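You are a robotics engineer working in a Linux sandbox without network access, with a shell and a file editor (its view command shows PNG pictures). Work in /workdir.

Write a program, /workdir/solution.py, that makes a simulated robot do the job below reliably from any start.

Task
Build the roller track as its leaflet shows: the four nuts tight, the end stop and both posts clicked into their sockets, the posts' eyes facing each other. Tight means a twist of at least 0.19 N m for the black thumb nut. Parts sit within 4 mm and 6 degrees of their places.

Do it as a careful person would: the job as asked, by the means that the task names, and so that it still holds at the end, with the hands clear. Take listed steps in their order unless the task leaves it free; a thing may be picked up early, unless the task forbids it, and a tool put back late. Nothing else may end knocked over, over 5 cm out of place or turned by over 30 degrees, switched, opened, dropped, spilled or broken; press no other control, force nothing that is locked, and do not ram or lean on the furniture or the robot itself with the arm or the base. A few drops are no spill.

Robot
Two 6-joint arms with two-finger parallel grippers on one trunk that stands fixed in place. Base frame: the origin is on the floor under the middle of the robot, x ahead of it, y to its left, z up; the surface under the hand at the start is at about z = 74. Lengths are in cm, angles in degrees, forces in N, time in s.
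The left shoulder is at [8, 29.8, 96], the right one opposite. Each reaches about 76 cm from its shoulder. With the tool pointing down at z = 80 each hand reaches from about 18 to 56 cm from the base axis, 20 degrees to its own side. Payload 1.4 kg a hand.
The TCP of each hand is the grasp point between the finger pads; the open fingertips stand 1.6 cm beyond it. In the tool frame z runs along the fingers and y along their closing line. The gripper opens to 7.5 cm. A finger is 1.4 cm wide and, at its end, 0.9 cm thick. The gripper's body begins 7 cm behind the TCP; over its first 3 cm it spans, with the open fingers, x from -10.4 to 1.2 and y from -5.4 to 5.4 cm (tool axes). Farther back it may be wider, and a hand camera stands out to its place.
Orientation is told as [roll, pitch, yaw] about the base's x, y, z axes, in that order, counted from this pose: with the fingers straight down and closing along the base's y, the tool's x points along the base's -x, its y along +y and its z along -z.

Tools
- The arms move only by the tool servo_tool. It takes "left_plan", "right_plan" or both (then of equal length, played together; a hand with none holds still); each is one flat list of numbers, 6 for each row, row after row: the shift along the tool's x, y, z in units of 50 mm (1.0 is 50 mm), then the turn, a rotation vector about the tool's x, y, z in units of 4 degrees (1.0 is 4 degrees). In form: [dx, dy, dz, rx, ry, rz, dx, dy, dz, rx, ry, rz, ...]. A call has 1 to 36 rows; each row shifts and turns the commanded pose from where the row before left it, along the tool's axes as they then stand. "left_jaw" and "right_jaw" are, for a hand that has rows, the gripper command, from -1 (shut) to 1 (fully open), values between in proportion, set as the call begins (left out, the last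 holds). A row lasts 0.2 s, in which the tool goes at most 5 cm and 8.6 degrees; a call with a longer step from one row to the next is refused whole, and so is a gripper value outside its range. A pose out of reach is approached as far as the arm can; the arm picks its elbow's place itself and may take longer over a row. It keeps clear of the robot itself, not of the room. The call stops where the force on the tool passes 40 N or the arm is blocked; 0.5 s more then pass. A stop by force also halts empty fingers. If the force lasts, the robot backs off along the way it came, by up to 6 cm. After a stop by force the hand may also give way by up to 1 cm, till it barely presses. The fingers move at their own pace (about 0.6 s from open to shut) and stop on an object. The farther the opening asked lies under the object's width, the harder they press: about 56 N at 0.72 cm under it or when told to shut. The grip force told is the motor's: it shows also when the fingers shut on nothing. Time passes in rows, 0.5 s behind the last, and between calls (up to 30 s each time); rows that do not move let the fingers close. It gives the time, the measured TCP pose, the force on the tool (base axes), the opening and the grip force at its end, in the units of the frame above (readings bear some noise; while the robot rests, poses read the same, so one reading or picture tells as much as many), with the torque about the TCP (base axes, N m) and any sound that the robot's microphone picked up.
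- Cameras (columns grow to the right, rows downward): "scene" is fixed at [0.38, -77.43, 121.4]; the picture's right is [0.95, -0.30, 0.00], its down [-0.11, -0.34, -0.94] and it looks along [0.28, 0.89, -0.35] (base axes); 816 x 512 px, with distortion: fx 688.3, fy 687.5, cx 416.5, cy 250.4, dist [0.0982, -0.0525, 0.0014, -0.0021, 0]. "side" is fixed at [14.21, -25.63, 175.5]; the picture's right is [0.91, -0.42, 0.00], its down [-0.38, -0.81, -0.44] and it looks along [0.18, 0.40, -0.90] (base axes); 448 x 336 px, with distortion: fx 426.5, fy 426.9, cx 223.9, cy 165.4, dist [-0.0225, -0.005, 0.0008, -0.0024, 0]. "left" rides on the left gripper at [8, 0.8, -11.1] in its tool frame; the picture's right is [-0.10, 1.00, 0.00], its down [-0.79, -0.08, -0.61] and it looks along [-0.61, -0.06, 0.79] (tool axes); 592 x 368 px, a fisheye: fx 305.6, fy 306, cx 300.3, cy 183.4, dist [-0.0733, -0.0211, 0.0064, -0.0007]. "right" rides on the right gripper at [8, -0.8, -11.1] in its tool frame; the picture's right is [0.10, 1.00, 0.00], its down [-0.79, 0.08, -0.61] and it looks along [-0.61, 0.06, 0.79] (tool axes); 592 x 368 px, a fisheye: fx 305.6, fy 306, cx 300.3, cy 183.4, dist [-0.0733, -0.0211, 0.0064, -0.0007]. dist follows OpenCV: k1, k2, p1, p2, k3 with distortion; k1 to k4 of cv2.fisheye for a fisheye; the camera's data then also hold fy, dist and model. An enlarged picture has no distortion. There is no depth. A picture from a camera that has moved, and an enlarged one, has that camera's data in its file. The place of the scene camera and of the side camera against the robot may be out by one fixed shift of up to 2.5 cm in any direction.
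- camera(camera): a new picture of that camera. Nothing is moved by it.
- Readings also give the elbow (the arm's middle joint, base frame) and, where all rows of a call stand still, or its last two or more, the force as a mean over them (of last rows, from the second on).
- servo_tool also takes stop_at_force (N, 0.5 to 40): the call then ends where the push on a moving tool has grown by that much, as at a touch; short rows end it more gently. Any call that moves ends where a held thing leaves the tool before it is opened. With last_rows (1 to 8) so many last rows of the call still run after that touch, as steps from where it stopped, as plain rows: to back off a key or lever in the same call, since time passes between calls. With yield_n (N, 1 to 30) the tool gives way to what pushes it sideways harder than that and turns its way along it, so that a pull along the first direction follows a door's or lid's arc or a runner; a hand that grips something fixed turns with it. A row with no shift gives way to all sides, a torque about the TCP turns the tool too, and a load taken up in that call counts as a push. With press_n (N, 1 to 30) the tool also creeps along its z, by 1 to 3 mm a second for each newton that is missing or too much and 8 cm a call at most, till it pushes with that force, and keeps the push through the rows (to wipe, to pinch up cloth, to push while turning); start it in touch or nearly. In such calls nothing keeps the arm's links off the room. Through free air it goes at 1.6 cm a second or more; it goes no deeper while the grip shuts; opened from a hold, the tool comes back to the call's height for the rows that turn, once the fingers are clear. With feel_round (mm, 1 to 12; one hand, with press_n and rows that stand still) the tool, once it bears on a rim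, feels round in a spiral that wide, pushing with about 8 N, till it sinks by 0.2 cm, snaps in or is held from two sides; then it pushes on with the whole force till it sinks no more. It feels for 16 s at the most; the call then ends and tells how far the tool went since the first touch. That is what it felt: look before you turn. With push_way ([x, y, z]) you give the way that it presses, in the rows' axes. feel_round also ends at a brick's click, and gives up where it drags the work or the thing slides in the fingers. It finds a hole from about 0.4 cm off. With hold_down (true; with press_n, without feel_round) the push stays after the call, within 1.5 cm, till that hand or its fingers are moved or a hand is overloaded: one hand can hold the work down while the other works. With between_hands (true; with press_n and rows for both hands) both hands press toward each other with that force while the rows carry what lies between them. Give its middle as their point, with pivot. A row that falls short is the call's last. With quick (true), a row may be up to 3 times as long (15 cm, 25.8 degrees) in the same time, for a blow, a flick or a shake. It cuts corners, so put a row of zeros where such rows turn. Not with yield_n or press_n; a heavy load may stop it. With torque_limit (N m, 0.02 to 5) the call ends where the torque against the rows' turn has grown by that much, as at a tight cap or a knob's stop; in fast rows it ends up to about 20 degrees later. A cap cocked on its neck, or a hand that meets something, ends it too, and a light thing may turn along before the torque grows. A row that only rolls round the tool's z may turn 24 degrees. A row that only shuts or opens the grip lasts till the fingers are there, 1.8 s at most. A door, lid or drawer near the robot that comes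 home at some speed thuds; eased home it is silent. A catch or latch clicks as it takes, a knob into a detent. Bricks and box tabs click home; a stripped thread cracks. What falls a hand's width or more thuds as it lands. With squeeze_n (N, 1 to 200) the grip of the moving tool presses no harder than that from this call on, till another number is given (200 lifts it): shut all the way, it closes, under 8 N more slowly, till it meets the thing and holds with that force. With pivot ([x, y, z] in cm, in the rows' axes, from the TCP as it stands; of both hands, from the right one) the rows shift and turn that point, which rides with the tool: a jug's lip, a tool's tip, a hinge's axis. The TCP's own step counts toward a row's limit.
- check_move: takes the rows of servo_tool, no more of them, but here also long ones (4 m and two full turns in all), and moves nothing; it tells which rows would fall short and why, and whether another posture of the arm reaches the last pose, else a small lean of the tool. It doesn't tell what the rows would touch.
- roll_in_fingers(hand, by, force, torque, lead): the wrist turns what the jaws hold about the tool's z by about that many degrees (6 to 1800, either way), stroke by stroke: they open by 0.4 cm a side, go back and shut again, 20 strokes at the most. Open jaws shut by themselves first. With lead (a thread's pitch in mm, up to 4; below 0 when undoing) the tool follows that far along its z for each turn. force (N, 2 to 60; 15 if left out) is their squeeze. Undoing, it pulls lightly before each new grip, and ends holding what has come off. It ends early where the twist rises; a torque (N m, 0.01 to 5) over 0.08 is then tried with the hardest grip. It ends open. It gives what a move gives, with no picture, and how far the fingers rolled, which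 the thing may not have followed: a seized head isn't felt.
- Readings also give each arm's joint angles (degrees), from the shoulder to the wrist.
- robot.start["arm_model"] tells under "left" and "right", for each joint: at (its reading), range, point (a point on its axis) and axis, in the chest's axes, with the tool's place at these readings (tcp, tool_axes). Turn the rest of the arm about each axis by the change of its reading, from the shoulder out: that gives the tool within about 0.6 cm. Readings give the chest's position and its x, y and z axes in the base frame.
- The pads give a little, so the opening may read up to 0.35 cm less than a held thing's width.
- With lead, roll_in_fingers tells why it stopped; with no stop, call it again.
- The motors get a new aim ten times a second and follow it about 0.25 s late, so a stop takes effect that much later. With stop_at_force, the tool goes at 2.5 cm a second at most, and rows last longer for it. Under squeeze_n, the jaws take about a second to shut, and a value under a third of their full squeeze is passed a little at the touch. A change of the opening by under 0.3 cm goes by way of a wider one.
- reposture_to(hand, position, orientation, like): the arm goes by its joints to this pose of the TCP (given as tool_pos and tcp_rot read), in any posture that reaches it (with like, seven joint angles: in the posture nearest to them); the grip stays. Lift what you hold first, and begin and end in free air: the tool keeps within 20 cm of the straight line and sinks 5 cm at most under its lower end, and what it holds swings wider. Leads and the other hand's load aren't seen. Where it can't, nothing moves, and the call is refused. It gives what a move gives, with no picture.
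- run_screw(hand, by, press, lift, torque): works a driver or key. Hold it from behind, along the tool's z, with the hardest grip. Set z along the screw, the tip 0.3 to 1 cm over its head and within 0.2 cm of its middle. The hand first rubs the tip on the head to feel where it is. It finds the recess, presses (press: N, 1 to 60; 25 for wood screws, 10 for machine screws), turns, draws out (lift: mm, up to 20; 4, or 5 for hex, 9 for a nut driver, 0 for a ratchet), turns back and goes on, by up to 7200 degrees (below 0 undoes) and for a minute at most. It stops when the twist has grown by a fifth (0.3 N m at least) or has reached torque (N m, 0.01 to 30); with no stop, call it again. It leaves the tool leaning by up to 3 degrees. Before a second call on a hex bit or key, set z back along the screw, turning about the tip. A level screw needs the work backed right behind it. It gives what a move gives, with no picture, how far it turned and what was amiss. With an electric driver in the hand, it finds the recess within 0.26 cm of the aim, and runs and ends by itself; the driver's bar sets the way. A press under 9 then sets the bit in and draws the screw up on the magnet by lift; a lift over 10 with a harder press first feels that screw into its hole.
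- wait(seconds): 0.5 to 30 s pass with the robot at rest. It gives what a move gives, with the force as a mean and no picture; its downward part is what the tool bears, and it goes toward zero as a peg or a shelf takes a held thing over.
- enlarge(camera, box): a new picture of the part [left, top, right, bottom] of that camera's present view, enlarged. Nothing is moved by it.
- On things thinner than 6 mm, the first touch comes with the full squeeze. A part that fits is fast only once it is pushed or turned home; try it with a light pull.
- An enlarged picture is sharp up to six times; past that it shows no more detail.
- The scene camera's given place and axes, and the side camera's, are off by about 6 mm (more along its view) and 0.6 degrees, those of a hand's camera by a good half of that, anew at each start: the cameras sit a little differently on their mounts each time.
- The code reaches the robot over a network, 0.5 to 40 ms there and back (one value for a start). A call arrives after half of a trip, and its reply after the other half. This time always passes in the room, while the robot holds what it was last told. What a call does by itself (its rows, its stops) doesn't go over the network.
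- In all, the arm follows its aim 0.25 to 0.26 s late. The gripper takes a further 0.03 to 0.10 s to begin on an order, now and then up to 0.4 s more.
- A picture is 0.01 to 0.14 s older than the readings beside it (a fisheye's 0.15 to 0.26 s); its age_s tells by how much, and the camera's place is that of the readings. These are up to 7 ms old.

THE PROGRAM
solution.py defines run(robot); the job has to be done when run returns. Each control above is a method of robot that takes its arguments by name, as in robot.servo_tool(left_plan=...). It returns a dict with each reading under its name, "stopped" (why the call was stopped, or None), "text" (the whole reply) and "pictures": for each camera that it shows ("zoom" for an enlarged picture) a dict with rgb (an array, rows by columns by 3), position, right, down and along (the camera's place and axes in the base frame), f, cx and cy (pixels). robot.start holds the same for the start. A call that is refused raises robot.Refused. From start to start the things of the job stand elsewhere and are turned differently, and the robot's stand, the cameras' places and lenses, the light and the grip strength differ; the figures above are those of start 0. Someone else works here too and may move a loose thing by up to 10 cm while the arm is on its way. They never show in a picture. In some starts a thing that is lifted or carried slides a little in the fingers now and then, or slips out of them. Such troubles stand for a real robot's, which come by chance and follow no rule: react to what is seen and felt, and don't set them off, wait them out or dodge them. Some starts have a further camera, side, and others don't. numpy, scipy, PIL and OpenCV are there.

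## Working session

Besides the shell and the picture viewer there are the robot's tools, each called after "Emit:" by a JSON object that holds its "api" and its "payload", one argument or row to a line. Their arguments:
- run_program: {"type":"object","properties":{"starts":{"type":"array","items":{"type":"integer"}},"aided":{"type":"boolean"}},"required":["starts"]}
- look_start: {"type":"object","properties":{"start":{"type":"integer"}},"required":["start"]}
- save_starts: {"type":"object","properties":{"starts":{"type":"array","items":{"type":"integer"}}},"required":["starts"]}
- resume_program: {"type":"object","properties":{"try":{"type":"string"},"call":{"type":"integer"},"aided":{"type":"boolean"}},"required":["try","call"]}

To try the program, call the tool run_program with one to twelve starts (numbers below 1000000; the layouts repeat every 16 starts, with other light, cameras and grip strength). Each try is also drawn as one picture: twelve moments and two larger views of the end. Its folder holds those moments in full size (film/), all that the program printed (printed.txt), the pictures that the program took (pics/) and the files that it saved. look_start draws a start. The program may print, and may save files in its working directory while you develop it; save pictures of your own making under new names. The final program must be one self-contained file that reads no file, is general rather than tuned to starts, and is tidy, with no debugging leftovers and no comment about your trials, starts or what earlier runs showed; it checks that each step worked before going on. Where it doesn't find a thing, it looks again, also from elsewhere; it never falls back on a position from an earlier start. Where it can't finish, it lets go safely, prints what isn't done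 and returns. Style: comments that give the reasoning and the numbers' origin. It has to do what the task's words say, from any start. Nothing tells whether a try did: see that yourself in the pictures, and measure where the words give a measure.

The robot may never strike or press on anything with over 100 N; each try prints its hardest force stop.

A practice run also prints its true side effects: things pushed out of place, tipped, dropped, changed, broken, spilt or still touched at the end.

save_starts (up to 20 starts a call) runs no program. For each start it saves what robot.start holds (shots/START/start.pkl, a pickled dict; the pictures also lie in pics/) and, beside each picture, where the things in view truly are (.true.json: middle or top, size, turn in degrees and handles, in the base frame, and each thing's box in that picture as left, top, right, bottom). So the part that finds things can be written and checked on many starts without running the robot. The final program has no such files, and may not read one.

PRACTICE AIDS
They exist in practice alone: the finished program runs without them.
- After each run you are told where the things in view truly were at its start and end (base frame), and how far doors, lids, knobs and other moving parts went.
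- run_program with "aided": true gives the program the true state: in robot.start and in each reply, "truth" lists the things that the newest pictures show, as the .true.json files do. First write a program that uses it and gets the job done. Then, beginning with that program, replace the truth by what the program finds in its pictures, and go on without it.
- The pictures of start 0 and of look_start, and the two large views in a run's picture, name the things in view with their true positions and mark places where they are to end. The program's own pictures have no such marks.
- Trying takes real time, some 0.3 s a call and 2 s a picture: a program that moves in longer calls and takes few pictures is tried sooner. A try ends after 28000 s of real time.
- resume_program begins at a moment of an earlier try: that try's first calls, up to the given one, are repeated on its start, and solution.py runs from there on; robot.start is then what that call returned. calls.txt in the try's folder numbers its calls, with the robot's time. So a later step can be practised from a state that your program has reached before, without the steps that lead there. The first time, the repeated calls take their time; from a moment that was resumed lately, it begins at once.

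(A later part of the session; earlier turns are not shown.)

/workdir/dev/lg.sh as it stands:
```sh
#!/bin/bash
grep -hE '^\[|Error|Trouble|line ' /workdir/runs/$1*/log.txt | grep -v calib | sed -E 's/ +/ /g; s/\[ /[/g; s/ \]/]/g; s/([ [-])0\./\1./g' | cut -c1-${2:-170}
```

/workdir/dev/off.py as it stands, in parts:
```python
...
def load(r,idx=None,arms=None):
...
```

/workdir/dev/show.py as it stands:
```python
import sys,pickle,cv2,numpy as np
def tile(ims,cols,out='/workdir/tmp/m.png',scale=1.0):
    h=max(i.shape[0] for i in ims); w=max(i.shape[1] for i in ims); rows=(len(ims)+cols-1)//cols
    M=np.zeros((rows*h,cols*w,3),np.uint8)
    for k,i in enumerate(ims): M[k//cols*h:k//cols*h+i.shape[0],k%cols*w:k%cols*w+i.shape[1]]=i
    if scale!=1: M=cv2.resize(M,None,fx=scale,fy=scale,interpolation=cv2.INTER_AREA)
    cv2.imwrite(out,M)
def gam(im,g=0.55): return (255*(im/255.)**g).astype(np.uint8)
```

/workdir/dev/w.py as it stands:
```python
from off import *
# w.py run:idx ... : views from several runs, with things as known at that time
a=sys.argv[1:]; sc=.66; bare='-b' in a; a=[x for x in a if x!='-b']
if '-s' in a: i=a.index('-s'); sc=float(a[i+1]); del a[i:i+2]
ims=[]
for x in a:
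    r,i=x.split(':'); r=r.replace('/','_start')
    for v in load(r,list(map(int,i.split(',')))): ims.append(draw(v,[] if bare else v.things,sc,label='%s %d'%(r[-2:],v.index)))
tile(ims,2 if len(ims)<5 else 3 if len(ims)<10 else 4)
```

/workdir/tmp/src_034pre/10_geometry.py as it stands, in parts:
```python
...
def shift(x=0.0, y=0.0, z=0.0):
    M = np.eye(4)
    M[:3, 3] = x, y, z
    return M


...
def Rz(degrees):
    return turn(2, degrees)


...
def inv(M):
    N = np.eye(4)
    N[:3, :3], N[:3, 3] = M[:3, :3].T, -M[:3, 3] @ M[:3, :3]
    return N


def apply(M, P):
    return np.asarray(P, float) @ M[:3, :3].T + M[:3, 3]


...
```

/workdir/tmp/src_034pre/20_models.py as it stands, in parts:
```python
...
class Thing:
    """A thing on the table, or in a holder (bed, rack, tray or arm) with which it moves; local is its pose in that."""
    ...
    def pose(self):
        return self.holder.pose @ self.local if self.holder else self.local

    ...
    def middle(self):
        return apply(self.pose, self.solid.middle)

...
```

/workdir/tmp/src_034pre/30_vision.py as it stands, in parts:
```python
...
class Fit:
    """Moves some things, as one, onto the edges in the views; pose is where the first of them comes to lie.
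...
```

```bash
cd /workdir; grep -H "SOUGHT nut" runs/0[23]*/log.txt | cut -c1-140; grep -H TROUBLE runs/032*/log.txt | cut -c1-140; dev/lg.sh 035_start63 180 | grep -v "miss\|locate" | awk '/PLAN rail/{p=1} p' | head -90
```

```text
runs/028_start48/log.txt:[1420.0 v161] SOUGHT nut [21.87 -5.75 75.15] 0.62
runs/028_start48/log.txt:[1471.4 v165] SOUGHT nut [21.2  -5.67 74.7 ] 0.01
runs/028_start48/log.txt:[1841.7 v180] SOUGHT nut [21.21 -5.65 74.7 ] 0.00
runs/028_start48/log.txt:[2568.8 v266] SOUGHT nut [43.02 -2.45 74.71] 0.02
runs/028_start52/log.txt:[1708.2 v176] SOUGHT nut [ 43.11 -12.61  74.7 ] 0.02
runs/028_start52/log.txt:[1759.7 v180] SOUGHT nut [ 42.99 -12.28  74.7 ] 0.01
runs/028_start52/log.txt:[1813.5 v184] SOUGHT nut [ 43.19 -12.15  74.7 ] 0.01
runs/028_start54/log.txt:[1637.2 v211] SOUGHT nut [35.67 -7.82 74.71] 0.02
runs/028_start57/log.txt:[1358.0 v213] SOUGHT nut [ 48.87 -28.63  74.7 ] 0.03
runs/028_start57/log.txt:[2679.4 v300] SOUGHT nut [65.07 36.32 74.7 ] 0.01
runs/028_start57/log.txt:[2867.3 v321] SOUGHT nut [65.58 36.09 74.7 ] 0.03
runs/028_start57/log.txt:[3037.1 v340] SOUGHT nut [65.62 36.14 74.69] 0.05
runs/028_start57/log.txt:[3185.8 v356] SOUGHT nut [65.49 36.19 74.69] 0.05
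runs/031_start32/log.txt:[54.8 v6] SOUGHT nut [52.12 12.99 75.22] 89.97
runs/031_start32/log.txt:[90.3 v10] SOUGHT nut [52.16 13.01 75.23] 89.88
runs/031_start32/log.txt:[125.2 v14] SOUGHT nut [52.17 12.98 75.21] 89.93
runs/031_start32/log.txt:[160.3 v18] SOUGHT nut [52.2  12.98 75.23] 89.90
runs/031_start32/log.txt:[194.4 v22] SOUGHT nut [51.93 13.25 75.3 ] 85.85
runs/031_start32/log.txt:[268.1 v31] SOUGHT nut [46.85 37.81 75.28] 89.87
runs/031_start32/log.txt:[331.1 v39] SOUGHT nut [45.36 36.02 75.24] 89.71
runs/031_start32/log.txt:[391.9 v47] SOUGHT nut [45.11 36.28 74.81] 0.08
runs/031_start32/log.txt:[443.2 v54] SOUGHT nut [52.52 15.42 74.84] 0.11
runs/031_start32/log.txt:[525.7 v62] SOUGHT nut [45.19 32.83 74.81] 0.06
runs/031_start32/log.txt:[666.7 v75] SOUGHT nut [42.66 22.23 75.21] 89.90
runs/031_start35/log.txt:[64.2 v6] SOUGHT nut [41.58 -5.12 74.78] 0.07
runs/031_start35/log.txt:[133.8 v12] SOUGHT nut [41.24 -6.35 74.77] 0.07
runs/031_start35/log.txt:[344.3 v35] SOUGHT nut [51.05 -2.51 75.16] 89.96
runs/031_start35/log.txt:[406.9 v43] SOUGHT nut [43.99  3.07 75.37] 2.94
runs/031_start35/log.txt:[458.6 v50] SOUGHT nut [48.94  0.86 75.5 ] 2.84
runs/031_start35/log.txt:[508.1 v57] SOUGHT nut [55.81 -0.03 75.15] 0.66
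runs/031_start35/log.txt:[597.7 v65] SOUGHT nut [50.82  0.73 75.29] 89.83
runs/031_start35/log.txt:[656.8 v73] SOUGHT nut [42.89  2.12 74.76] 10.56
runs/031_start39/log.txt:[52.3 v6] SOUGHT nut [ 50.29 -16.59  74.79] 0.13
runs/031_start39/log.txt:[105.9 v13] SOUGHT nut [ 50.27 -16.64  74.74] 0.02
runs/031_start39/log.txt:[243.8 v27] SOUGHT nut [ 38.22 -10.82  75.21] 89.81
runs/031_start39/log.txt:[299.8 v35] SOUGHT nut [ 45.24 -16.61  74.74] 0.11
runs/031_start39/log.txt:[353.5 v42] SOUGHT nut [43.67 -7.9  74.8 ] 0.05
runs/031_start39/log.txt:[427.0 v50] SOUGHT nut [ 39.12 -10.97  75.21] 89.89
runs/031_start39/log.txt:[487.7 v58] SOUGHT nut [43.49 -6.59 74.79] 0.12
runs/031_start40/log.txt:[48.9 v6] SOUGHT nut [43.61 -9.76 74.75] 0.09
runs/031_start40/log.txt:[186.2 v19] SOUGHT nut [40.58 -9.95 75.15] 90.00
runs/031_start40/log.txt:[248.9 v27] SOUGHT nut [38.07 -9.38 74.7 ] 0.04
runs/031_start40/log.txt:[305.2 v34] SOUGHT nut [39.78  2.06 74.81] 0.09
runs/031_start40/log.txt:[371.8 v41] SOUGHT nut [38.82 -9.61 74.71] 0.08
runs/031_start40/log.txt:[421.1 v48] SOUGHT nut [44.53 -9.7  75.22] 89.81
runs/031_start40/log.txt:[485.3 v56] SOUGHT nut [38.11 -9.47 74.69] 0.05
runs/031_start41/log.txt:[201.7 v52] SOUGHT nut [55.64  3.45 74.77] 0.01
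runs/031_start45/log.txt:[48.6 v6] SOUGHT nut [45.8  -8.13 74.77] 0.10
runs/031_start45/log.txt:[94.2 v13] SOUGHT nut [44.19 -8.34 74.76] 0.08
runs/031_start45/log.txt:[142.7 v20] SOUGHT nut [46.25 -9.93 74.77] 0.08
runs/031_start45/log.txt:[189.1 v27] SOUGHT nut [48.2  -8.08 74.8 ] 0.08
runs/031_start45/log.txt:[249.1 v33] SOUGHT nut [47.04 -3.09 74.84] 0.11
runs/031_start45/log.txt:[332.0 v41] SOUGHT nut [ 47.02 -14.8   75.19] 82.55
runs/031_start45/log.txt:[396.2 v49] SOUGHT nut [43.89 -5.01 74.8 ] 0.05
runs/031_start45/log.txt:[486.4 v57] SOUGHT nut [45.53 -2.72 74.85] 0.11
runs/031_start45/log.txt:[574.1 v66] SOUGHT nut [ 47.24 -14.78  75.26] 82.73
runs/031_start45/log.txt:[617.5 v72] SOUGHT nut [ 47.17 -14.8   75.2 ] 82.91
runs/031_start45/log.txt:[680.8 v80] SOUGHT nut [41.2  -8.78 75.27] 89.99
runs/031_start45/log.txt:[739.4 v88] SOUGHT nut [43.77 -2.98 75.26] 89.84
runs/031_start47/log.txt:[46.2 v6] SOUGHT nut [47.45 -0.91 75.2 ] 89.91
runs/031_start47/log.txt:[88.4 v13] SOUGHT nut [46.4  -3.18 74.8 ] 0.09
runs/031_start47/log.txt:[158.3 v22] SOUGHT nut [44.31 -3.1  75.22] 89.77
runs/031_start47/log.txt:[222.7 v30] SOUGHT nut [42.55 -5.29 74.74] 0.11
runs/031_start47/log.txt:[275.1 v37] SOUGHT nut [ 41.44 -12.4   74.77] 0.06
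runs/031_start47/log.txt:[355.7 v45] SOUGHT nut [42.36 -8.58 75.22] 89.93
runs/031_start47/log.txt:[411.9 v53] SOUGHT nut [43.75 -7.   74.77] 0.06
runs/031_start47/log.txt:[474.6 v61] SOUGHT nut [43.35  1.51 75.38] 89.93
runs/031_start47/log.txt:[535.6 v69] SOUGHT nut [42.75 -3.49 74.77] 0.03
runs/032_start64/log.txt:[1522.6 v182] SOUGHT nut [45.08 13.09 74.77] 0.15
runs/032_start68/log.txt:[1255.4 v160] SOUGHT nut [40.87 15.9  81.96] 0.48
runs/032_start60/log.txt:[459.1 v103] TROUBLE the rail does not show where it was 
runs/032_start60/log.txt:[1937.6 v232] TROUBLE the sender has popped out of its socket snappop
runs/032_start62/log.txt:[201.8 v32] TROUBLE the plate slipped out of the fingers 
runs/032_start62/log.txt:[278.1 v43] TROUBLE the plate cannot be brought to its seat from where it seems to be 
runs/032_start62/log.txt:[580.8 v79] TROUBLE the plate cannot be brought to its seat from where it seems to be 
runs/032_start62/log.txt:[682.5 v91] TROUBLE the plate cannot be brought to its seat from where it seems to be 
runs/032_start62/log.txt:[737.9 v101] TROUBLE the plate cannot be brought to its seat from where it seems to be 
runs/032_start63/log.txt:[534.5 v109] TROUBLE the rail does not show where it was 
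runs/032_start64/log.txt:[1503.6 v178] TROUBLE the nut slipped out of the fingers thud
runs/032_start64/log.txt:[1866.1 v212] TROUBLE the reflector slipped out of the fingers snapthud
runs/032_start64/log.txt:[2047.3 v240] TROUBLE the sender does not show where it was snap
runs/032_start65/log.txt:[198.8 v32] TROUBLE the plate slipped out of the fingers thud
runs/032_start65/log.txt:[909.0 v168] TROUBLE the rail slipped out of the fingers 
runs/032_start66/log.txt:[2010.3 v268] TROUBLE the sender does not go in 
runs/032_start67/log.txt:[446.4 v103] TROUBLE a move is out of reach 
runs/032_start68/log.txt:[1244.0 v158] TROUBLE the nut is not on its stud 
runs/032_start71/log.txt:[586.0 v124] TROUBLE the rail does not show where it was 
runs/032_start71/log.txt:[2165.3 v272] TROUBLE the stop does not go in 
[361.7 v83] PLAN rail right 3.27 [52.61 -5.9 74.58] [-6.33 . 1.89] tilt 12 lean 12 12 0 0 [31.45 -10.49]
[373.8 v84] lengthwise -.25 .25
[379.7 v85] down [.07 .02 -.04 -.15 -.06 -.03] [-1.5 -.3 .9]
[381.7 v85] shut 1.47 53.00 [.03 -.02 -.02 -.08 -.15 -.04]
[383.2 v86] grip [-.08 -.07 .01 -.09 -.03 .05] [.69 209.] or [.36 -.06 .05 -.04 -.52 .03] [.87 222.]
[388.1 v87] grip [.05 -.06 -. -.02 .02 -.05] [.84 211.] or [.05 -.06 -.01 -.06 .15 -.06] [.84 213.]
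[392.8 v87] set [-.03 .06 -.12 .67 .18 -.16] [-2.3 -.9 9.1]
[396.3 v88] PLAN rail left 1.97 [31.5 -10.5 75.07] [.17 -. 1.85] tilt 6 lean 6 6 0 0 
[416.4 v90] down [.01 -.04 -.03 -.21 .03 -.23] [-1.7 1.1 .8]
[418.3 v90] shut 1.50 52.80 [.03 -.05 -.01 -.19 .06 -.23]
[419.8 v91] grip [-.14 -.1 -.01 .15 . .37] [.81 256.] or [-.15 -.08 -.21 .32 -.94 .24] [.82 252.]
[424.7 v93] watch [-.17 -.22 .23 .29 -.38 -.48] .71 1356
[424.7 v93] grip [-.18 -.07 -.31 .17 -.57 .37] [.82 253. .78 94.] or [-.18 -.06 -.32 .18 -.55 .37] [.82 253. .78 92.]
[429.1 v93] off [-.18 -. .37 -.18 -.05 .39] [-1.5 .5 .2]
[430.4 v93] off [.06 .18 -.01 .06 .23 .06] [-1.4 1.2 -.4]
[431.8 v93] off [.15 .05 -.02 .14 .19 .07] [1.1 -1.2 -1.1]
[433.1 v93] off [-.07 -.26 -.11 -.08 -.18 -.07] [.9 -.1 -.9]
[434.5 v95] watch [.06 -.01 -.04 -.13 -.06 .09] .71 1257
[434.5 v95] grip [-.01 -.06 -.01 .16 -.05 .33] [.78 265. .8 97.] or [-.02 -.06 -.01 .17 -.05 .33] [.81 250. .8 93.]
[434.5 v95] off [-.04 -.3 -.17 -.04 -.23 -.09] [.8 . -1.3]
[437.6 v95] off [.13 .13 .15 .12 .2 .11] [-1.8 .8 -.3]
[439.0 v95] off [-.03 -.09 -.06 -.03 -.07 -.03] [-.1 .8 .6]
[440.4 v95] off [-.01 -.02 -.02 -.01 -. -.] [.4 -.4 -.6]
[441.7 v95] landed [.05 -.02 1.83 .05 .04 1.98] [-2.1 .7 -1.2] .00
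[441.7 v97] watch [-.06 -. .01 .02 .02 -.1] .72 1203
[441.7 v97] grip [.03 -.09 .02 .23 .08 .32] [.8 262. .8 97.] or [.02 -.09 .01 .23 .1 .32] [.83 254. .81 97.]
[441.7 v97] peck 0 0 [.02 . 1.82 .02 .04 2.] [-2.1 .7 -1.2] 
[444.6 v97] deeper [.66 .42] [-1.8 .2 .1]
[446.3 v99] watch [.04 .07 -.02 -.06 -.07 .06] .73 1102
[446.3 v99] grip [-.01 -.08 -. .27 -.06 .26] [.81 249. .82 94.] or [-.13 -.08 -.01 .26 -.26 .22] [.83 235. .84 94.]
[446.3 v99] lowered [.04 -.04 .14 .04 .01 .22] [.2 -.8 1.5] None
[451.0 v100] placed rail [-.01 .01 . .06 .01 .01] .94 235 .02
[451.0 v100] PLAN rail right 2.33 [56.23 -4.62 74.57] [-.7 . 1.9] tilt 26 lean 26 26 -4 0 
[472.5 v102] down [.2 .24 .17 -.25 .12 .36] [1.9 1. 1.]
[474.2 v102] shut 1.51 53.70 [-.04 .06 .22 .12 -.11 .02]
[475.8 v103] grip [-. -.09 .02 -.15 -.16 -.19] [.72 274.] or [-.33 -.08 .26 -.2 -.15 -.16] [.81 291.]
[481.0 v105] watch [.29 -.66 -1.06 -.14 .11 -.66] .71 1189
[481.0 v105] grip [.06 -.04 .15 -.22 .63 -.28] [.71 269. .51 174.] or [-.31 -.04 .36 -.22 .67 -.27] [.76 277. .5 180.]
[486.1 v105] off [.05 .04 .16 .04 .12 -.03] [1.3 2.3 -.5]
[487.4 v105] off [.17 -.02 .05 .17 .05 -.21] [.8 1.9 -.7]
[488.8 v105] off [.1 -.01 -.19 .09 .04 -.09] [1. 2.4 -.5]
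[490.1 v105] off [-.05 -.08 -.12 -.05 -.1 .06] [-.1 -1.1 -2.1]
[491.4 v107] watch [.13 -.12 .11 -.23 -.17 .08] .72 1138
[491.4 v107] grip [-.06 -.03 .01 -.29 -.65 -.32] [.7 272. .53 154.] or [-.35 -.03 .19 -.28 -.52 -.3] [.76 279. .52 160.]
[491.4 v107] off [-.73 .14 -.1 -.74 .23 .38] [.2 1.1 -.4]
[494.4 v107] off [.25 .08 -.17 .26 -.01 -.12] [1.5 2.7 -.3]
[495.7 v107] off [.06 .07 -.09 .07 -.05 .07] [-1.4 -1.4 -1.1]
[497.1 v107] off [-.1 .09 . -.09 . .27] [-.2 -2.7 -.6]
[499.8 v107] landed [-.05 -.06 1.9 -.06 .08 1.83] [-1.4 -3.3 2.1] .00
[499.8 v109] watch [.07 .11 .01 -.06 -.08 -.04] .73 1100
[499.8 v109] grip [-.04 -.03 -.02 -.2 1.28 .02] [.76 277. .59 160.] or [-.04 -.04 -.01 -.19 1.39 .02] [.76 279. .6 161.]
[499.8 v109] peck 0 0 [.03 -.07 2.27 .02 .22 1.65] [-1.4 -3.3 2.1] 
[502.7 v109] deeper [.02 .69] [-.9 -1.8 2.5]
[504.3 v109] off [.06 -.13 .09 .05 .05 .03] [.5 1.1 -.7]
[505.6 v109] off [.05 .04 -.08 .05 -.03 -.06] [1.1 2.1 -1.]
[505.6 v111] watch [-.12 -.12 .02 .02 -.01 -.07] .72 1125
[505.6 v111] grip [.01 -.02 -.02 -.13 1.73 .04] [.65 280. .42 167.] or [-.04 -.02 .07 -.13 1.94 .05] [.73 292. .45 171.]
[505.6 v111] off [-. -.05 .15 .02 -.11 -.63] [1.1 2.1 -1.]
[508.6 v111] off [-.07 -.01 -.05 -.06 -.1 .15] [1.1 2.7 .2]
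[509.9 v111] off [.14 -.04 -.21 .15 -.11 -.12] [.4 .8 -1.3]
[511.3 v111] off [-.29 .11 .06 -.28 .05 .44] [-.6 -.7 -.6]
[514.0 v111] landed [-.08 .05 1.98 -.07 -. 1.95] [-1.5 -2.8 3.] .00
[514.0 v113] watch [.03 .1 .04 .35 -.23 -.31] .73 1099
[514.0 v113] grip [.02 -.01 .04 -.15 .94 -.08] [.71 295. .36 165.] or [.03 -.01 .06 -.11 1.15 -.1] [.71 294. .4 167.]
[514.0 v113] peck 0 0 [.03 .14 2.18 .05 .02 1.85] [-1.5 -2.8 3.] 
[516.9 v113] deeper [.22 .61] [.2 1.4 4.2]
[518.4 v113] off [.36 .01 .1 .36 -.07 -.2] [1.1 1.9 -.2]
[519.8 v113] off [.07 -.08 .03 .07 -.04 .11] [.3 1.6 -.7]
[521.1 v113] off [. -.05 .02 . -.01 .17] [-1.8 -1.8 -1.1]
[521.1 v115] watch [.02 -.05 . -.2 .12 .16] .73 1121
[521.1 v115] grip [-.07 .01 -.1 -.09 1.27 -.05] [.72 307. .38 167.] or [-.05 .01 -.04 -.04 1.69 -.07] [.7 307. .41 170.]
[521.1 v115] off [.01 -.09 .32 .01 -.01 -.11] [-1.8 -1.8 -1.1]
[524.2 v115] off [.15 -.12 -.25 .15 -.1 -.21] [.4 . -.7]
[525.5 v115] off [.13 -.02 -.2 .12 .04 -.13] [-.8 -.3 -1.7]
[526.9 v115] off [-.31 .08 .08 -.31 .12 .42] [-.9 .2 -1.5]
[529.6 v115] landed [-.08 . 2.1 -.08 .05 2.09] [-1.7 -2.9 1.7] .00
[529.6 v117] watch [-.03 .16 -. -.19 .2 .38] .72 1114
[529.6 v117] grip [-.03 -.05 -.06 -.12 -.11 .12] [.74 309. .62 168.] or [-.03 -.05 -.05 -.12 -.09 .12] [.74 310. .61 167.]
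[529.6 v117] peck 0 0 [.02 -.05 2.22 .01 .07 2.24] [-1.7 -2.9 1.7] 
[532.6 v117] off [-.24 -.01 .2 -.24 .1 .38] [.2 -.5 -1.7]
[533.9 v117] off [.1 -. .05 .1 -.05 .02] [1.2 1.1 -1.8]
[535.3 v117] off [.18 -.04 -.01 .18 -.1 -.08] [. .2 -.5]
[536.6 v117] off [.02 .01 .07 .03 -.06 .11] [-.3 -1.5 -1.]
[536.6 v119] watch [-.02 .03 .03 -.01 .02 .1] .73 1123
[536.6 v119] grip [-.02 -.05 -.03 -.16 -.08 .07] [.74 309. .51 164.] or [-.02 -.05 -.03 -.15 -.08 .07] [.75 308. .52 160.]
[536.6 v119] off [.07 .02 .06 .08 -.07 .14] [-.3 -1.5 -1.]
[539.7 v119] off [-.06 .07 -.06 -.05 -.02 .03] [-.6 -2.5 .8]
[541.0 v119] off [-.18 .1 .03 -.17 . .19] [-.7 -.8 -1.8]
[542.4 v119] off [.01 .04 -.07 .02 -.08 -.03] [1. 1.6 .6]
[545.1 v119] landed [.1 .05 1.9 .1 -.02 1.64] [-1.2 -3.1 3.2] .46
```

```bash
cd /workdir; for s in 63 72; do dev/lg.sh 035_start$s 150 | grep -v "miss\|locate\|  off\| off \|watch" | awk '/PLAN rail/{p=1} /PLAN nut/{p=0} p' | grep -v "landed" | tail -n 75 | grep "PLAN\|peck\|deeper\|TROUBLE\|lowered\|placed"; echo; done
```

```text
[441.7 v97] peck 0 0 [.02 . 1.82 .02 .04 2.] [-2.1 .7 -1.2] 
[444.6 v97] deeper [.66 .42] [-1.8 .2 .1]
[446.3 v99] lowered [.04 -.04 .14 .04 .01 .22] [.2 -.8 1.5] None
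[451.0 v100] placed rail [-.01 .01 . .06 .01 .01] .94 235 .02
[451.0 v100] PLAN rail right 2.33 [56.23 -4.62 74.57] [-.7 . 1.9] tilt 26 lean 26 26 -4 0 
[499.8 v109] peck 0 0 [.03 -.07 2.27 .02 .22 1.65] [-1.4 -3.3 2.1] 
[502.7 v109] deeper [.02 .69] [-.9 -1.8 2.5]
[514.0 v113] peck 0 0 [.03 .14 2.18 .05 .02 1.85] [-1.5 -2.8 3.] 
[516.9 v113] deeper [.22 .61] [.2 1.4 4.2]
[529.6 v117] peck 0 0 [.02 -.05 2.22 .01 .07 2.24] [-1.7 -2.9 1.7] 
[545.1 v121] peck 1 0 [.26 .03 2.34 .29 -.03 1.27] [-1.2 -3.1 3.2] 
[548.0 v121] deeper [.03 1.08] [-.6 -.3 4.1]
[563.6 v125] peck 1 180 [-.3 .01 2.25 -.29 -.1 2.19] [-1.6 -4. 5.4] 
[580.8 v129] peck 1 60 [-.15 -.01 2.25 -.15 -.03 2.2] [-1.7 -3. 3.9] 
[594.8 v133] peck 1 240 [-.04 -.09 2.27 -.03 -.16 2.18] [-2.1 -5.1 10.] 
[605.8 v137] peck 1 120 [-.23 .2 2.28 -.24 .32 2.23] [-2.8 -2.6 6.1] 
[619.9 v141] peck 1 300 [-.17 -.08 2.24 -.16 -.16 2.2] [-2.8 -2.6 6.4] 
[636.0 v145] peck 0 0 [.15 -.02 2.25 .15 .01 2.2] [-3.4 -6.6 6.] 
[639.2 v145] TROUBLE the rail does not go in 
[655.8 v147] PLAN rail right 1.44 [53.1 -10.2 74.72] [-.33 . 1.89] tilt 12 lean 13 13 0 0 
[694.5 v156] peck 0 0 [.07 -.01 2.06 .07 -. 1.85] [.5 . .8] 
[697.6 v156] deeper [.43 .74] [-1.5 -3.3 -1.1]
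[699.3 v158] lowered [.09 -.03 .03 .09 -. .06] [1.6 4. 2.7] None
[704.3 v159] placed rail [-.05 -. .04 .36 .02 -.1] .82 306 .08
[736.4 v166] TROUBLE the nut slipped out of the fingers

[462.6 v106] peck 0 0 [. -.04 2.1 . -.04 1.98] [-2.3 1.1 11.] 
[465.5 v106] deeper [.1 .23] [-1.3 -.9 19.8]
[477.9 v110] peck 0 0 [-.03 -.06 2.06 -.03 -.07 2.] [-1.4 -.1 11.4] 
[480.6 v110] deeper [.17 .26] [-1.7 -.3 21.4]
[489.3 v114] peck 1 0 [.11 -.1 2.07 .1 -.03 1.99] [-.8 1.2 10.1] 
[492.3 v114] deeper [.1 .25] [-1.5 2.8 18.4]
[502.0 v118] peck 1 180 [-.16 .07 2.07 -.16 .13 2.01] [-1.7 .1 8.9] 
[505.0 v118] deeper [.13 .22] [-3.1 -.7 20.4]
[519.9 v122] peck 1 60 [.02 .13 2.07 .02 .16 2.] [-1.7 .6 11.9] 
[523.3 v122] deeper [.16 .24] [-1.7 .3 20.5]
[533.1 v126] peck 1 240 [-.07 -.21 2.09 -.07 -.19 1.98] [-1.5 .6 10.3] 
[535.9 v126] deeper [.11 .25] [-1.6 .2 19.3]
[546.8 v130] peck 1 120 [-.07 .09 2.08 -.07 .14 1.98] [-1.2 1.1 9.6] 
[550.1 v130] deeper [.12 .26] [-.2 .8 19.9]
[561.5 v134] peck 1 300 [.12 .02 2.07 .12 -.03 1.98] [-.8 . 12.1] 
[564.7 v134] deeper [.15 .27] [-1.2 -1.9 21.9]
[574.5 v138] peck 0 0 [-.03 . 2.07 -.04 .08 2.] [-1.6 1.5 9.3] 
[577.5 v138] deeper [.14 .24] [-2. 1.3 19.1]
[579.0 v138] TROUBLE the rail does not go in 
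[596.0 v140] PLAN rail left 1.73 [45.74 -2.99 74.94] [.17 -. 1.85] tilt 6 lean 7 6 4 0 
[635.7 v149] peck 0 0 [.1 . 1.72 .1 .09 1.65] [-.6 .5 -.3] 
[639.2 v151] lowered [.09 -.04 .1 .08 .06 .01] [.5 -.3 3.5] None
[644.1 v152] placed rail [.01 -. .06 .03 -.13 -.03] .94 229 .09
[644.1 v152] PLAN rail left 2.53 [53.93 -1.16 74.59] [.33 . 1.89] tilt 12 lean 13 12 -4 0 
[683.8 v161] peck 0 0 [.13 -.02 1.74 .12 . 1.35] [-.1 .5 -.6] 
[687.4 v163] lowered [.1 -.09 .14 .09 .03 .12] [. -3.8 12.3] None
[692.3 v164] placed rail [.1 .02 .11 -.03 .03 .11] .94 230 .15
[712.4 v167] TROUBLE the nut slipped out of the fingers
[741.8 v172] TROUBLE the nut slipped out of the fingers
```

```bash
cd /workdir; dev/lg.sh 035_start72 170 | grep -v "miss\|  off\| off \|watch" | awk '/PLAN rail/{p=1} /PLAN nut/{p=0} p' | head -40; cd dev; python3 w.py 035/72:102,103,105,106 035/63:108,109 -s 0.7
```

```text
[415.8 v93] PLAN rail left 1.25 [46.47 .42 74.61] [-2.51 . 1.91] tilt 18 lean 18 18 0 0 
[421.6 v94] locate rail [-.31 .13 .24 .07 .24 -.13] .86 337
[421.6 v94] lengthwise -1.25 .25
[424.6 v95] locate rail [-.18 . . -. .04 .03] .94 440
[427.6 v95] down [-.02 .02 -. .05 -.12 -.07] [-2. 2.3 1.1]
[429.5 v95] shut 1.45 54.80 [-.08 .08 -. -.02 -.19 -.04]
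[431.1 v96] grip [-.02 .07 . -.08 -.05 -.25] [.89 550.] or [.12 .07 -.08 -.15 -.4 -.29] [.94 468.]
[439.4 v97] locate bed [-.06 .02 -.1 .3 .11 -.39] .65 842
[439.4 v98] grip [-.24 .1 .1 -.26 .39 -.14] [.91 467. .5 115.] or [-.3 .1 .13 -.25 .38 -.13] [.9 447. .51 116.]
[445.0 v99] locate bed [. -.02 .01 .03 .01 -.01] .66 887
[445.0 v100] grip [-.06 .07 .06 -.17 -.03 -.03] [.85 532. .48 118.] or [-.03 .07 .04 -.17 -.04 -.05] [.9 462. .47 121.]
[453.5 v100] landed [-.02 -.05 2.13 -.01 -.12 1.87] [-2.6 .5 12.7] .00
[453.5 v101] locate bed [.04 . -.02 .05 -.07 -.15] .67 875
[453.5 v102] grip [-.06 .08 .02 -.15 .42 .01] [.85 526. .39 122.] or [-.05 .09 .01 -.15 .41 -.] [.89 460. .41 121.]
[453.5 v102] peck 0 0 [-.11 -.09 2.09 -.11 -.11 1.98] [-2.6 .5 12.7] 
[456.7 v102] deeper [.15 .29] [-.6 1. 22.8]
[459.6 v103] locate bed [-.01 -.04 .06 .01 . .08] .66 888
[459.6 v104] grip [.02 .11 -.02 -.11 .01 .02] [.83 513. .4 119.] or [.05 .11 -.05 -.11 -.01 -.] [.89 469. .38 122.]
[462.6 v104] landed [-. -.03 2.04 -. -.03 1.87] [-2.3 1.1 11.] .02
[462.6 v105] locate bed [.01 .02 -.06 -.01 -.04 -.01] .66 901
[462.6 v106] grip [. .09 -.02 -.13 .19 .04] [.85 520. .38 122.] or [.02 .09 -.04 -.13 .19 .02] [.9 472. .38 120.]
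[462.6 v106] peck 0 0 [. -.04 2.1 . -.04 1.98] [-2.3 1.1 11.] 
[465.5 v106] deeper [.1 .23] [-1.3 -.9 19.8]
[469.7 v107] locate bed [-.02 .05 .07 .06 -.02 -.03] .68 880
[469.7 v108] grip [-.03 .06 .02 .01 .01 -.01] [.83 531. .43 119.] or [-.01 .07 .01 . .02 -.03] [.88 472. .43 119.]
[477.9 v108] landed [-.02 -.08 2.05 -.02 -.08 1.84] [-1.4 -.1 11.4] .01
[477.9 v109] locate bed [.01 -.04 -.09 -.02 .04 -.01] .66 884
[477.9 v110] grip [-. .08 .01 -.03 .32 .] [.84 525. .37 121.] or [.02 .09 -. -.04 .31 -.01] [.89 472. .37 123.]
[477.9 v110] peck 0 0 [-.03 -.06 2.06 -.03 -.07 2.] [-1.4 -.1 11.4] 
[480.6 v110] deeper [.17 .26] [-1.7 -.3 21.4]
[484.8 v111] locate bed [.03 .03 .08 .06 .01 .01] .67 886
[484.8 v112] grip [.03 .1 -.01 -.02 .05 .06] [.84 523. .44 118.] or [.05 .1 -.04 -.02 .04 .04] [.89 472. .44 119.]
[489.3 v112] landed [.15 -.11 2.01 .15 -.09 1.89] [-.8 1.2 10.1] .00
[489.3 v113] locate bed [.04 -.02 -.06 -.01 . -.06] .67 889
[489.3 v114] grip [-.01 .08 -.02 -.09 .11 .01] [.84 525. .37 123.] or [.01 .09 -.04 -.09 .11 -.] [.89 469. .36 122.]
[489.3 v114] peck 1 0 [.11 -.1 2.07 .1 -.03 1.99] [-.8 1.2 10.1] 
[492.3 v114] deeper [.1 .25] [-1.5 2.8 18.4]
[497.8 v115] locate bed [-.09 .02 .06 -.03 .04 .16] .67 901
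[497.8 v116] grip [.04 .08 -.01 .02 .17 .05] [.83 525. .43 118.] or [.07 .08 -.04 .02 .16 .02] [.89 465. .43 122.]
[502.0 v116] landed [-.12 .06 1.98 -.12 .09 1.94] [-1.7 .1 8.9] .01
```

View /workdir/tmp/m.png

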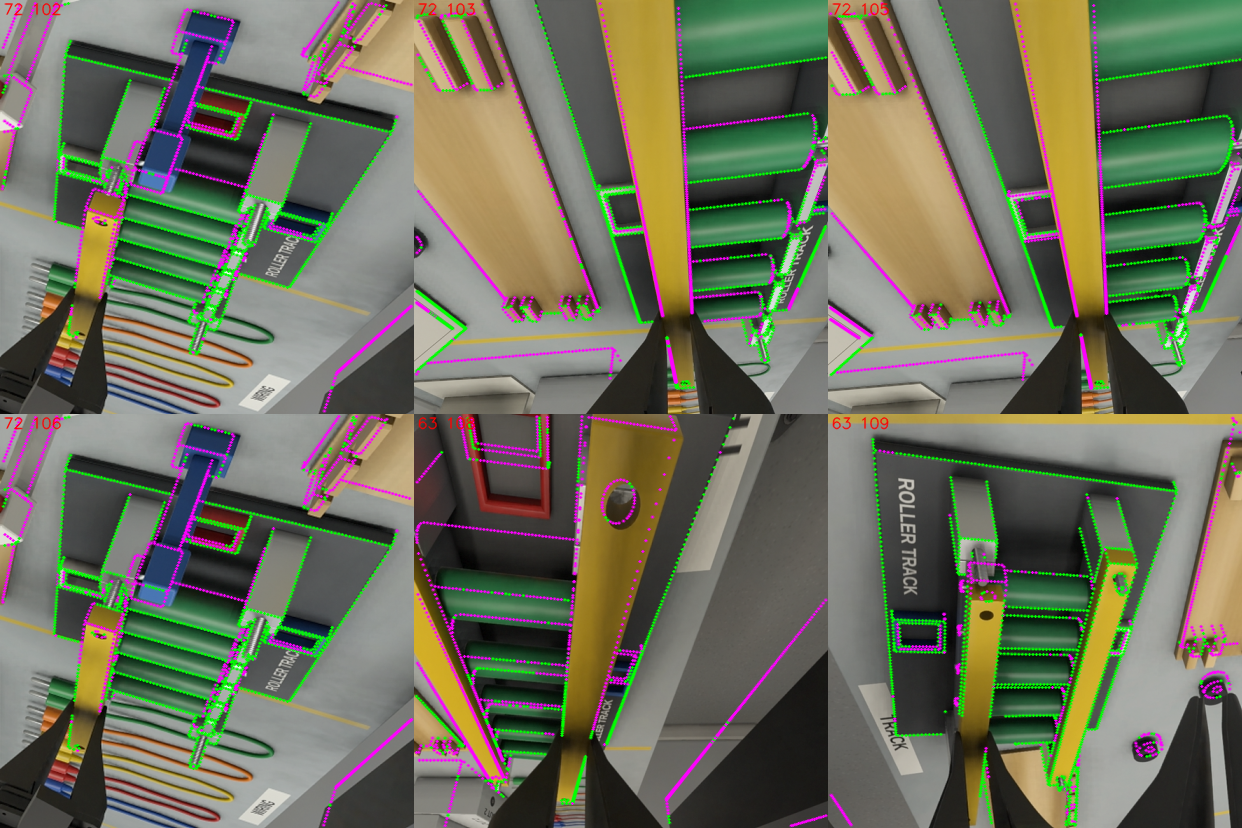

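```bash
cd /workdir/dev; cat off.py; cat > u1.py <<'E'
from off import *
for r,idx in (('035_start72',[101,102]),('035_start72',[97,98]),('035_start63',[104,105]),('035_start63',[116,117])):
    V=load(r,idx); v=V[0]; print(r,[x.index for x in V])
    rail=[t for t in v.things if t.kind=='rail' and t.middle[2]>81][0]
    for x in np.arange(-1.5,1.6,0.3):
        f=Fit([rail],V,(0.02,0.04,0.2,0.3,1,0.3),(0.2,0.08),v.things,rail.pose@shift(x),np.zeros(6)) if 0 else None
        t=Thing('rail',rail.pose@shift(x)); f=Fit([t],V,(0.01,0.1,0.2,0.3,1,0.3),(0.2,0.08),[o for o in v.things if o is not rail])
        print('  %.1f'%x,f.each,f.x)
E
python3 u1.py
```

```text
import os; os.environ['OMP_NUM_THREADS']=os.environ['OPENBLAS_NUM_THREADS']='1'
import pickle,glob,time,sys,numpy as np,cv2
from show import tile,gam
OFFLINE=True
exec(compile(''.join(open(f).read() for f in sorted(glob.glob('/workdir/src/*.py'))),'src','exec'))
np.set_printoptions(suppress=True,precision=2,linewidth=200)
LOG=print
START=pickle.load(open('/workdir/shots/0/start.pkl','rb')); TRUTH=pickle.load(open('/workdir/tmp/truth.pkl','rb'))
class _R: start=START
def rundir(r): return glob.glob(f'/workdir/runs/{r}*')[0]
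def load(r,idx=None,arms=None):
    d=rundir(r); fs=sorted(glob.glob(d+'/pics/*_zoom.png'),key=lambda f:int(os.path.basename(f).split('_')[0])); ms=sorted(int(os.path.basename(f)[:-4]) for f in glob.glob(d+'/views/*.pkl')); out=[]
    for i,f in zip(ms,fs[-len(ms):] if len(fs)>len(ms) else fs):
        if idx is not None and i not in idx: continue
        m=pickle.load(open(f'{d}/views/{i}.pkl','rb'))
        a=Arm(_R,m['side']) if arms is None else arms.setdefault(m['side'],Arm(_R,m['side']))
        for k in('told_mount','mount','offsets','base','width'): setattr(a,k,m[k])
        a.lash=m.get('lash',np.zeros(6)); a.white=m.get('white'); a.told_base=m.get('told_base',m['base']); a.first=m.get('first',a.first); a.errors=m.get('errors',a.errors)
        v=View(a,{**m['pic'],'rgb':np.ascontiguousarray(cv2.imread(f)[:,:,::-1])}); v.meta=m; v.index=i
        v.things=[Thing(k,p) for k,p in m['things']]; out.append(v)
        for t,h in zip(v.things,m.get('holders',[])):
            if h is not None: t.put(t.pose,v.things[h])
        a.read=v.read; a.lash=np.zeros(6); a.fix=m.get('fix',np.eye(4))
        for M,w,h in m.get('other',[]):
            if h is not None:
                v.fix=a.fix; v.beside=gripper(M,w,SOLID_FINGERS)+[(CAMERA,M)]
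                f=Fit([v.things[0]]+[t for t in v.things if t.holder is v.things[0]],[v],(1.5,1.5,1.5,.8,.8,.8),(1,.5,.2,.08),v.things); v.fix=inv(f.move)@v.fix
        if m.get('hi') is not None: a.held=v.things[m['hi']]; a.held.put(v.tool@m['held'][1],a)
    return out
def draw(v,items=(),scale=1,g=0.8,label=None):
    im=cv2.resize(gam(v.rgb[:,:,::-1],g),None,fx=scale,fy=scale,interpolation=cv2.INTER_CUBIC if scale>1 else cv2.INTER_AREA)
    for t in items:
        m=Match(v,[t],np.eye(4),0.05,[x for x in items if x is not t])
        if not len(m.P): continue
        w=m.hits(np.eye(4))
        for p,k in zip(m.px,w): cv2.circle(im,tuple(np.round(((p+.5)*scale-.5)*8).astype(int)),7,(0,255,0) if k>0.3 else (255,0,255),-1,cv2.LINE_AA,3)
    cv2.putText(im,label or str(v.index),(3,14),0,.5,(0,0,255),1,cv2.LINE_AA); return im
def job_from(run,name,cls=None):
    g=dict(globals()); g['OFFLINE']=True; exec(open('/workdir/dev/hooks.py').read(),g)
    return g['RESTORE'](cls or globals().get('Job',Hands),None,sorted(glob.glob(rundir(run)+'/ck_*_%s.pkl'%name))[-1])
035_start72 [101, 102]
  -1.5 [  0.83 256.     0.38 112.  ] [ 0.    0.07 -0.08 -0.07 -0.12 -0.06]
  -1.2 [  0.9  275.     0.34 114.  ] [-0.    0.06 -0.   -0.1  -0.11 -0.04]
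  -0.9 [  0.83 300.     0.45 117.  ] [ 0.    0.06 -0.03 -0.1   0.77 -0.01]
  -0.6 [  0.88 330.     0.44 123.  ] [ 0.    0.07 -0.04 -0.09  0.17 -0.05]
  -0.3 [  0.93 366.     0.43 125.  ] [ 0.    0.07 -0.05 -0.07 -0.42 -0.07]
  0.0 [  0.95 405.     0.37 128.  ] [-0.    0.06  0.04 -0.12 -0.47 -0.05]
  0.3 [  0.96 409.     0.27 129.  ] [-0.    0.06  0.04 -0.09  0.16 -0.01]
  0.6 [  0.95 412.     0.26 132.  ] [ 0.    0.06  0.05 -0.11  0.68  0.03]
  0.9 [  0.95 415.     0.25 133.  ] [ 0.    0.06  0.03 -0.11  0.07 -0.02]
  1.2 [  0.94 417.     0.22 135.  ] [ 0.    0.06  0.04 -0.1   0.52  0.01]
  1.5 [  0.95 417.     0.2  136.  ] [-0.    0.06  0.03 -0.12  0.09 -0.02]
035_start72 [97, 98]
  -1.5 [  0.89 274.     0.43 113.  ] [ 0.    0.06 -0.07 -0.07 -0.06 -0.12]
  -1.2 [  0.91 299.     0.42 114.  ] [-0.    0.07 -0.08 -0.1  -0.45 -0.16]
  -0.9 [  0.89 327.     0.55 115.  ] [ 0.    0.06 -0.08 -0.09  0.2  -0.11]
  -0.6 [  0.93 348.     0.57 116.  ] [ 0.    0.07 -0.11 -0.11 -0.41 -0.18]
  -0.3 [  0.95 403.     0.5  118.  ] [-0.    0.06 -0.03 -0.16 -0.47 -0.16]
  0.0 [  0.93 413.     0.41 121.  ] [-0.    0.05  0.05 -0.21 -0.5  -0.13]
  0.3 [  0.95 413.     0.37 123.  ] [ 0.    0.06 -0.02 -0.1   0.51 -0.05]
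  0.6 [  0.95 414.     0.34 126.  ] [-0.    0.05  0.01 -0.11  0.5  -0.05]
  0.9 [  0.95 417.     0.33 126.  ] [ 0.    0.05  0.01 -0.12  0.78 -0.02]
  1.2 [  0.95 419.     0.3  129.  ] [ 0.    0.05 -0.02 -0.11  0.25 -0.08]
  1.5 [  0.95 419.     0.32 131.  ] [-0.    0.05 -0.02 -0.1   0.36 -0.07]
035_start63 [104, 105]
  -1.5 [  0.87 259.     0.45 147.  ] [ 0.    0.09 -0.16  0.14  1.06  0.21]
  -1.2 [  0.82 307.     0.45 155.  ] [-0.    0.09 -0.16  0.1   0.96  0.2 ]
  -0.9 [  0.81 234.     0.48 154.  ] [-0.    0.1  -0.18  0.16  1.05  0.21]
  -0.6 [  0.72 291.     0.64 163.  ] [-0.    0.1  -0.13  0.12  0.58  0.23]
  -0.3 [  0.52 228.     0.6  165.  ] [-0.    0.12 -0.02  0.23 -0.32  0.33]
  0.0 [  0.71 265.     0.48 171.  ] [-0.    0.1  -0.17  0.06  0.68  0.21]
  0.3 [  0.73 273.     0.43 176.  ] [ 0.    0.1  -0.14  0.17  1.03  0.24]
  0.6 [  0.6  289.     0.49 181.  ] [-0.01  0.11 -0.17  0.03 -0.11  0.22]
  0.9 [  0.59 269.     0.46 184.  ] [-0.    0.11 -0.18  0.06  0.45  0.21]
  1.2 [  0.57 252.     0.49 190.  ] [-0.01  0.11 -0.21  0.    0.26  0.2 ]
  1.5 [  0.54 201.     0.49 191.  ] [-0.    0.12 -0.2   0.19  0.07  0.2 ]
035_start63 [116, 117]
  -1.5 [  0.75 330.     0.83 144.  ] [ 0.    0.    0.06  0.41  0.28 -0.04]
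  -1.2 [  0.65 318.     0.7  148.  ] [-0.01  0.01  0.14  0.31 -0.49 -0.01]
  -0.9 [  0.7  301.     0.63 152.  ] [-0.    0.    0.06  0.3   0.16 -0.05]
  -0.6 [  0.69 276.     0.61 159.  ] [-0.    0.    0.08  0.28 -0.02 -0.04]
  -0.3 [  0.64 292.     0.64 163.  ] [-0.02  0.    0.02  0.18 -0.15 -0.08]
  0.0 [  0.74 305.     0.62 166.  ] [-0.03  0.    0.05  0.14 -0.21 -0.07]
  0.3 [  0.63 284.     0.6  172.  ] [ 0.   -0.    0.05  0.23  0.27 -0.05]
  0.6 [  0.62 262.     0.58 174.  ] [-0.   -0.    0.06  0.18  0.17 -0.03]
  0.9 [  0.59 236.     0.57 179.  ] [-0.   -0.   -0.    0.08  0.23 -0.08]
  1.2 [  0.59 223.     0.56 183.  ] [-0.   -0.    0.02  0.11  0.19 -0.06]
  1.5 [  0.57 215.     0.55 188.  ] [-0.   -0.   -0.    0.06  0.26 -0.08]
```

```bash
cd /workdir/dev; cat > u2.py <<'E'
from off import *
import re
# truth at the end of run 035: bed (x,y,turn) and the nuts
T={60:((32.6,13.9,-88),[(38.4,-8.0,74.7),(35.8,24.8,82.1),(31.4,-0.4,75.2),(33.4,23.1,76.2)]),
61:((30.4,8.3,-90),[(26.7,-2.4,82.1),(47.9,-5.9,75.2),(37.0,24.0,74.7)]),
62:((43.9,24.3,-89),[(47.7,13.6,82.1),(52.9,22.7,74.9),(43.7,34.5,76.2),(40.5,13.5,82.1)]),
63:((32.3,15.2,-100),[(33.9,3.9,82.1)]),
66:((33.9,32.3,-95),[(33.6,43.2,75.7),(32.9,21.1,76.1),(38.4,42.7,82.1),(29.4,21.8,82.1)]),
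67:((34.3,36.5,91),[(46.6,47.2,74.7),(38.1,25.8,82.1),(39.1,52.4,74.7),(28.9,29.6,75.7)]),
68:((44.6,27.1,-90),[(33.3,19.6,74.7),(45.7,37.4,75.7),(44.2,47.2,74.7)]),
71:((32.1,19.2,-85),[(33.8,7.5,76.5),(27.5,29.5,83.1),(31.1,11.5,76.2),(30.8,26.2,75.7)]),
72:((29.9,24.7,-88),[(35.9,22.5,75.9),(37.0,7.1,74.7)])}
if __name__=='__main__':
  for s,(b,N) in T.items():
    B=shift(b[0],b[1],74)@Rz(b[2]); print(s,[apply(inv(B),n).round(1).tolist() for n in N])
E
python3 u2.py; python3 w.py 035/60:150,151 035/62:164,165 035/66:115,116,142,143 035/67:146,147 035/68:140,141 035/71:125,135,143 035/72:173 -b -s 0.55
```

```text
60 [[22.1, 5.0, 0.7], [-10.8, 3.6, 8.1], [14.2, -1.7, 1.2], [-9.2, 1.1, 2.2]]
61 [[10.7, -3.7, 8.1], [14.2, 17.5, 1.2], [-15.7, 6.6, 0.7]]
62 [[10.8, 3.6, 8.1], [1.8, 9.0, 0.9], [-10.2, -0.0, 2.2], [10.7, -3.6, 8.1]]
63 [[10.9, 3.5, 8.1]]
66 [[-10.8, -1.2, 1.7], [11.2, -0.0, 2.1], [-10.8, 3.6, 8.1], [10.9, -3.6, 8.1]]
67 [[10.5, -12.5, 0.7], [-10.8, -3.6, 8.1], [15.8, -5.1, 0.7], [-6.8, 5.5, 1.7]]
68 [[7.5, -11.3, 0.7], [-10.3, 1.1, 1.7], [-20.1, -0.4, 0.7]]
71 [[11.8, 0.7, 2.5], [-10.7, -3.7, 9.1], [7.6, -1.7, 2.2], [-7.1, -0.7, 1.7]]
72 [[2.4, 5.9, 1.9], [17.8, 6.5, 0.7]]
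```

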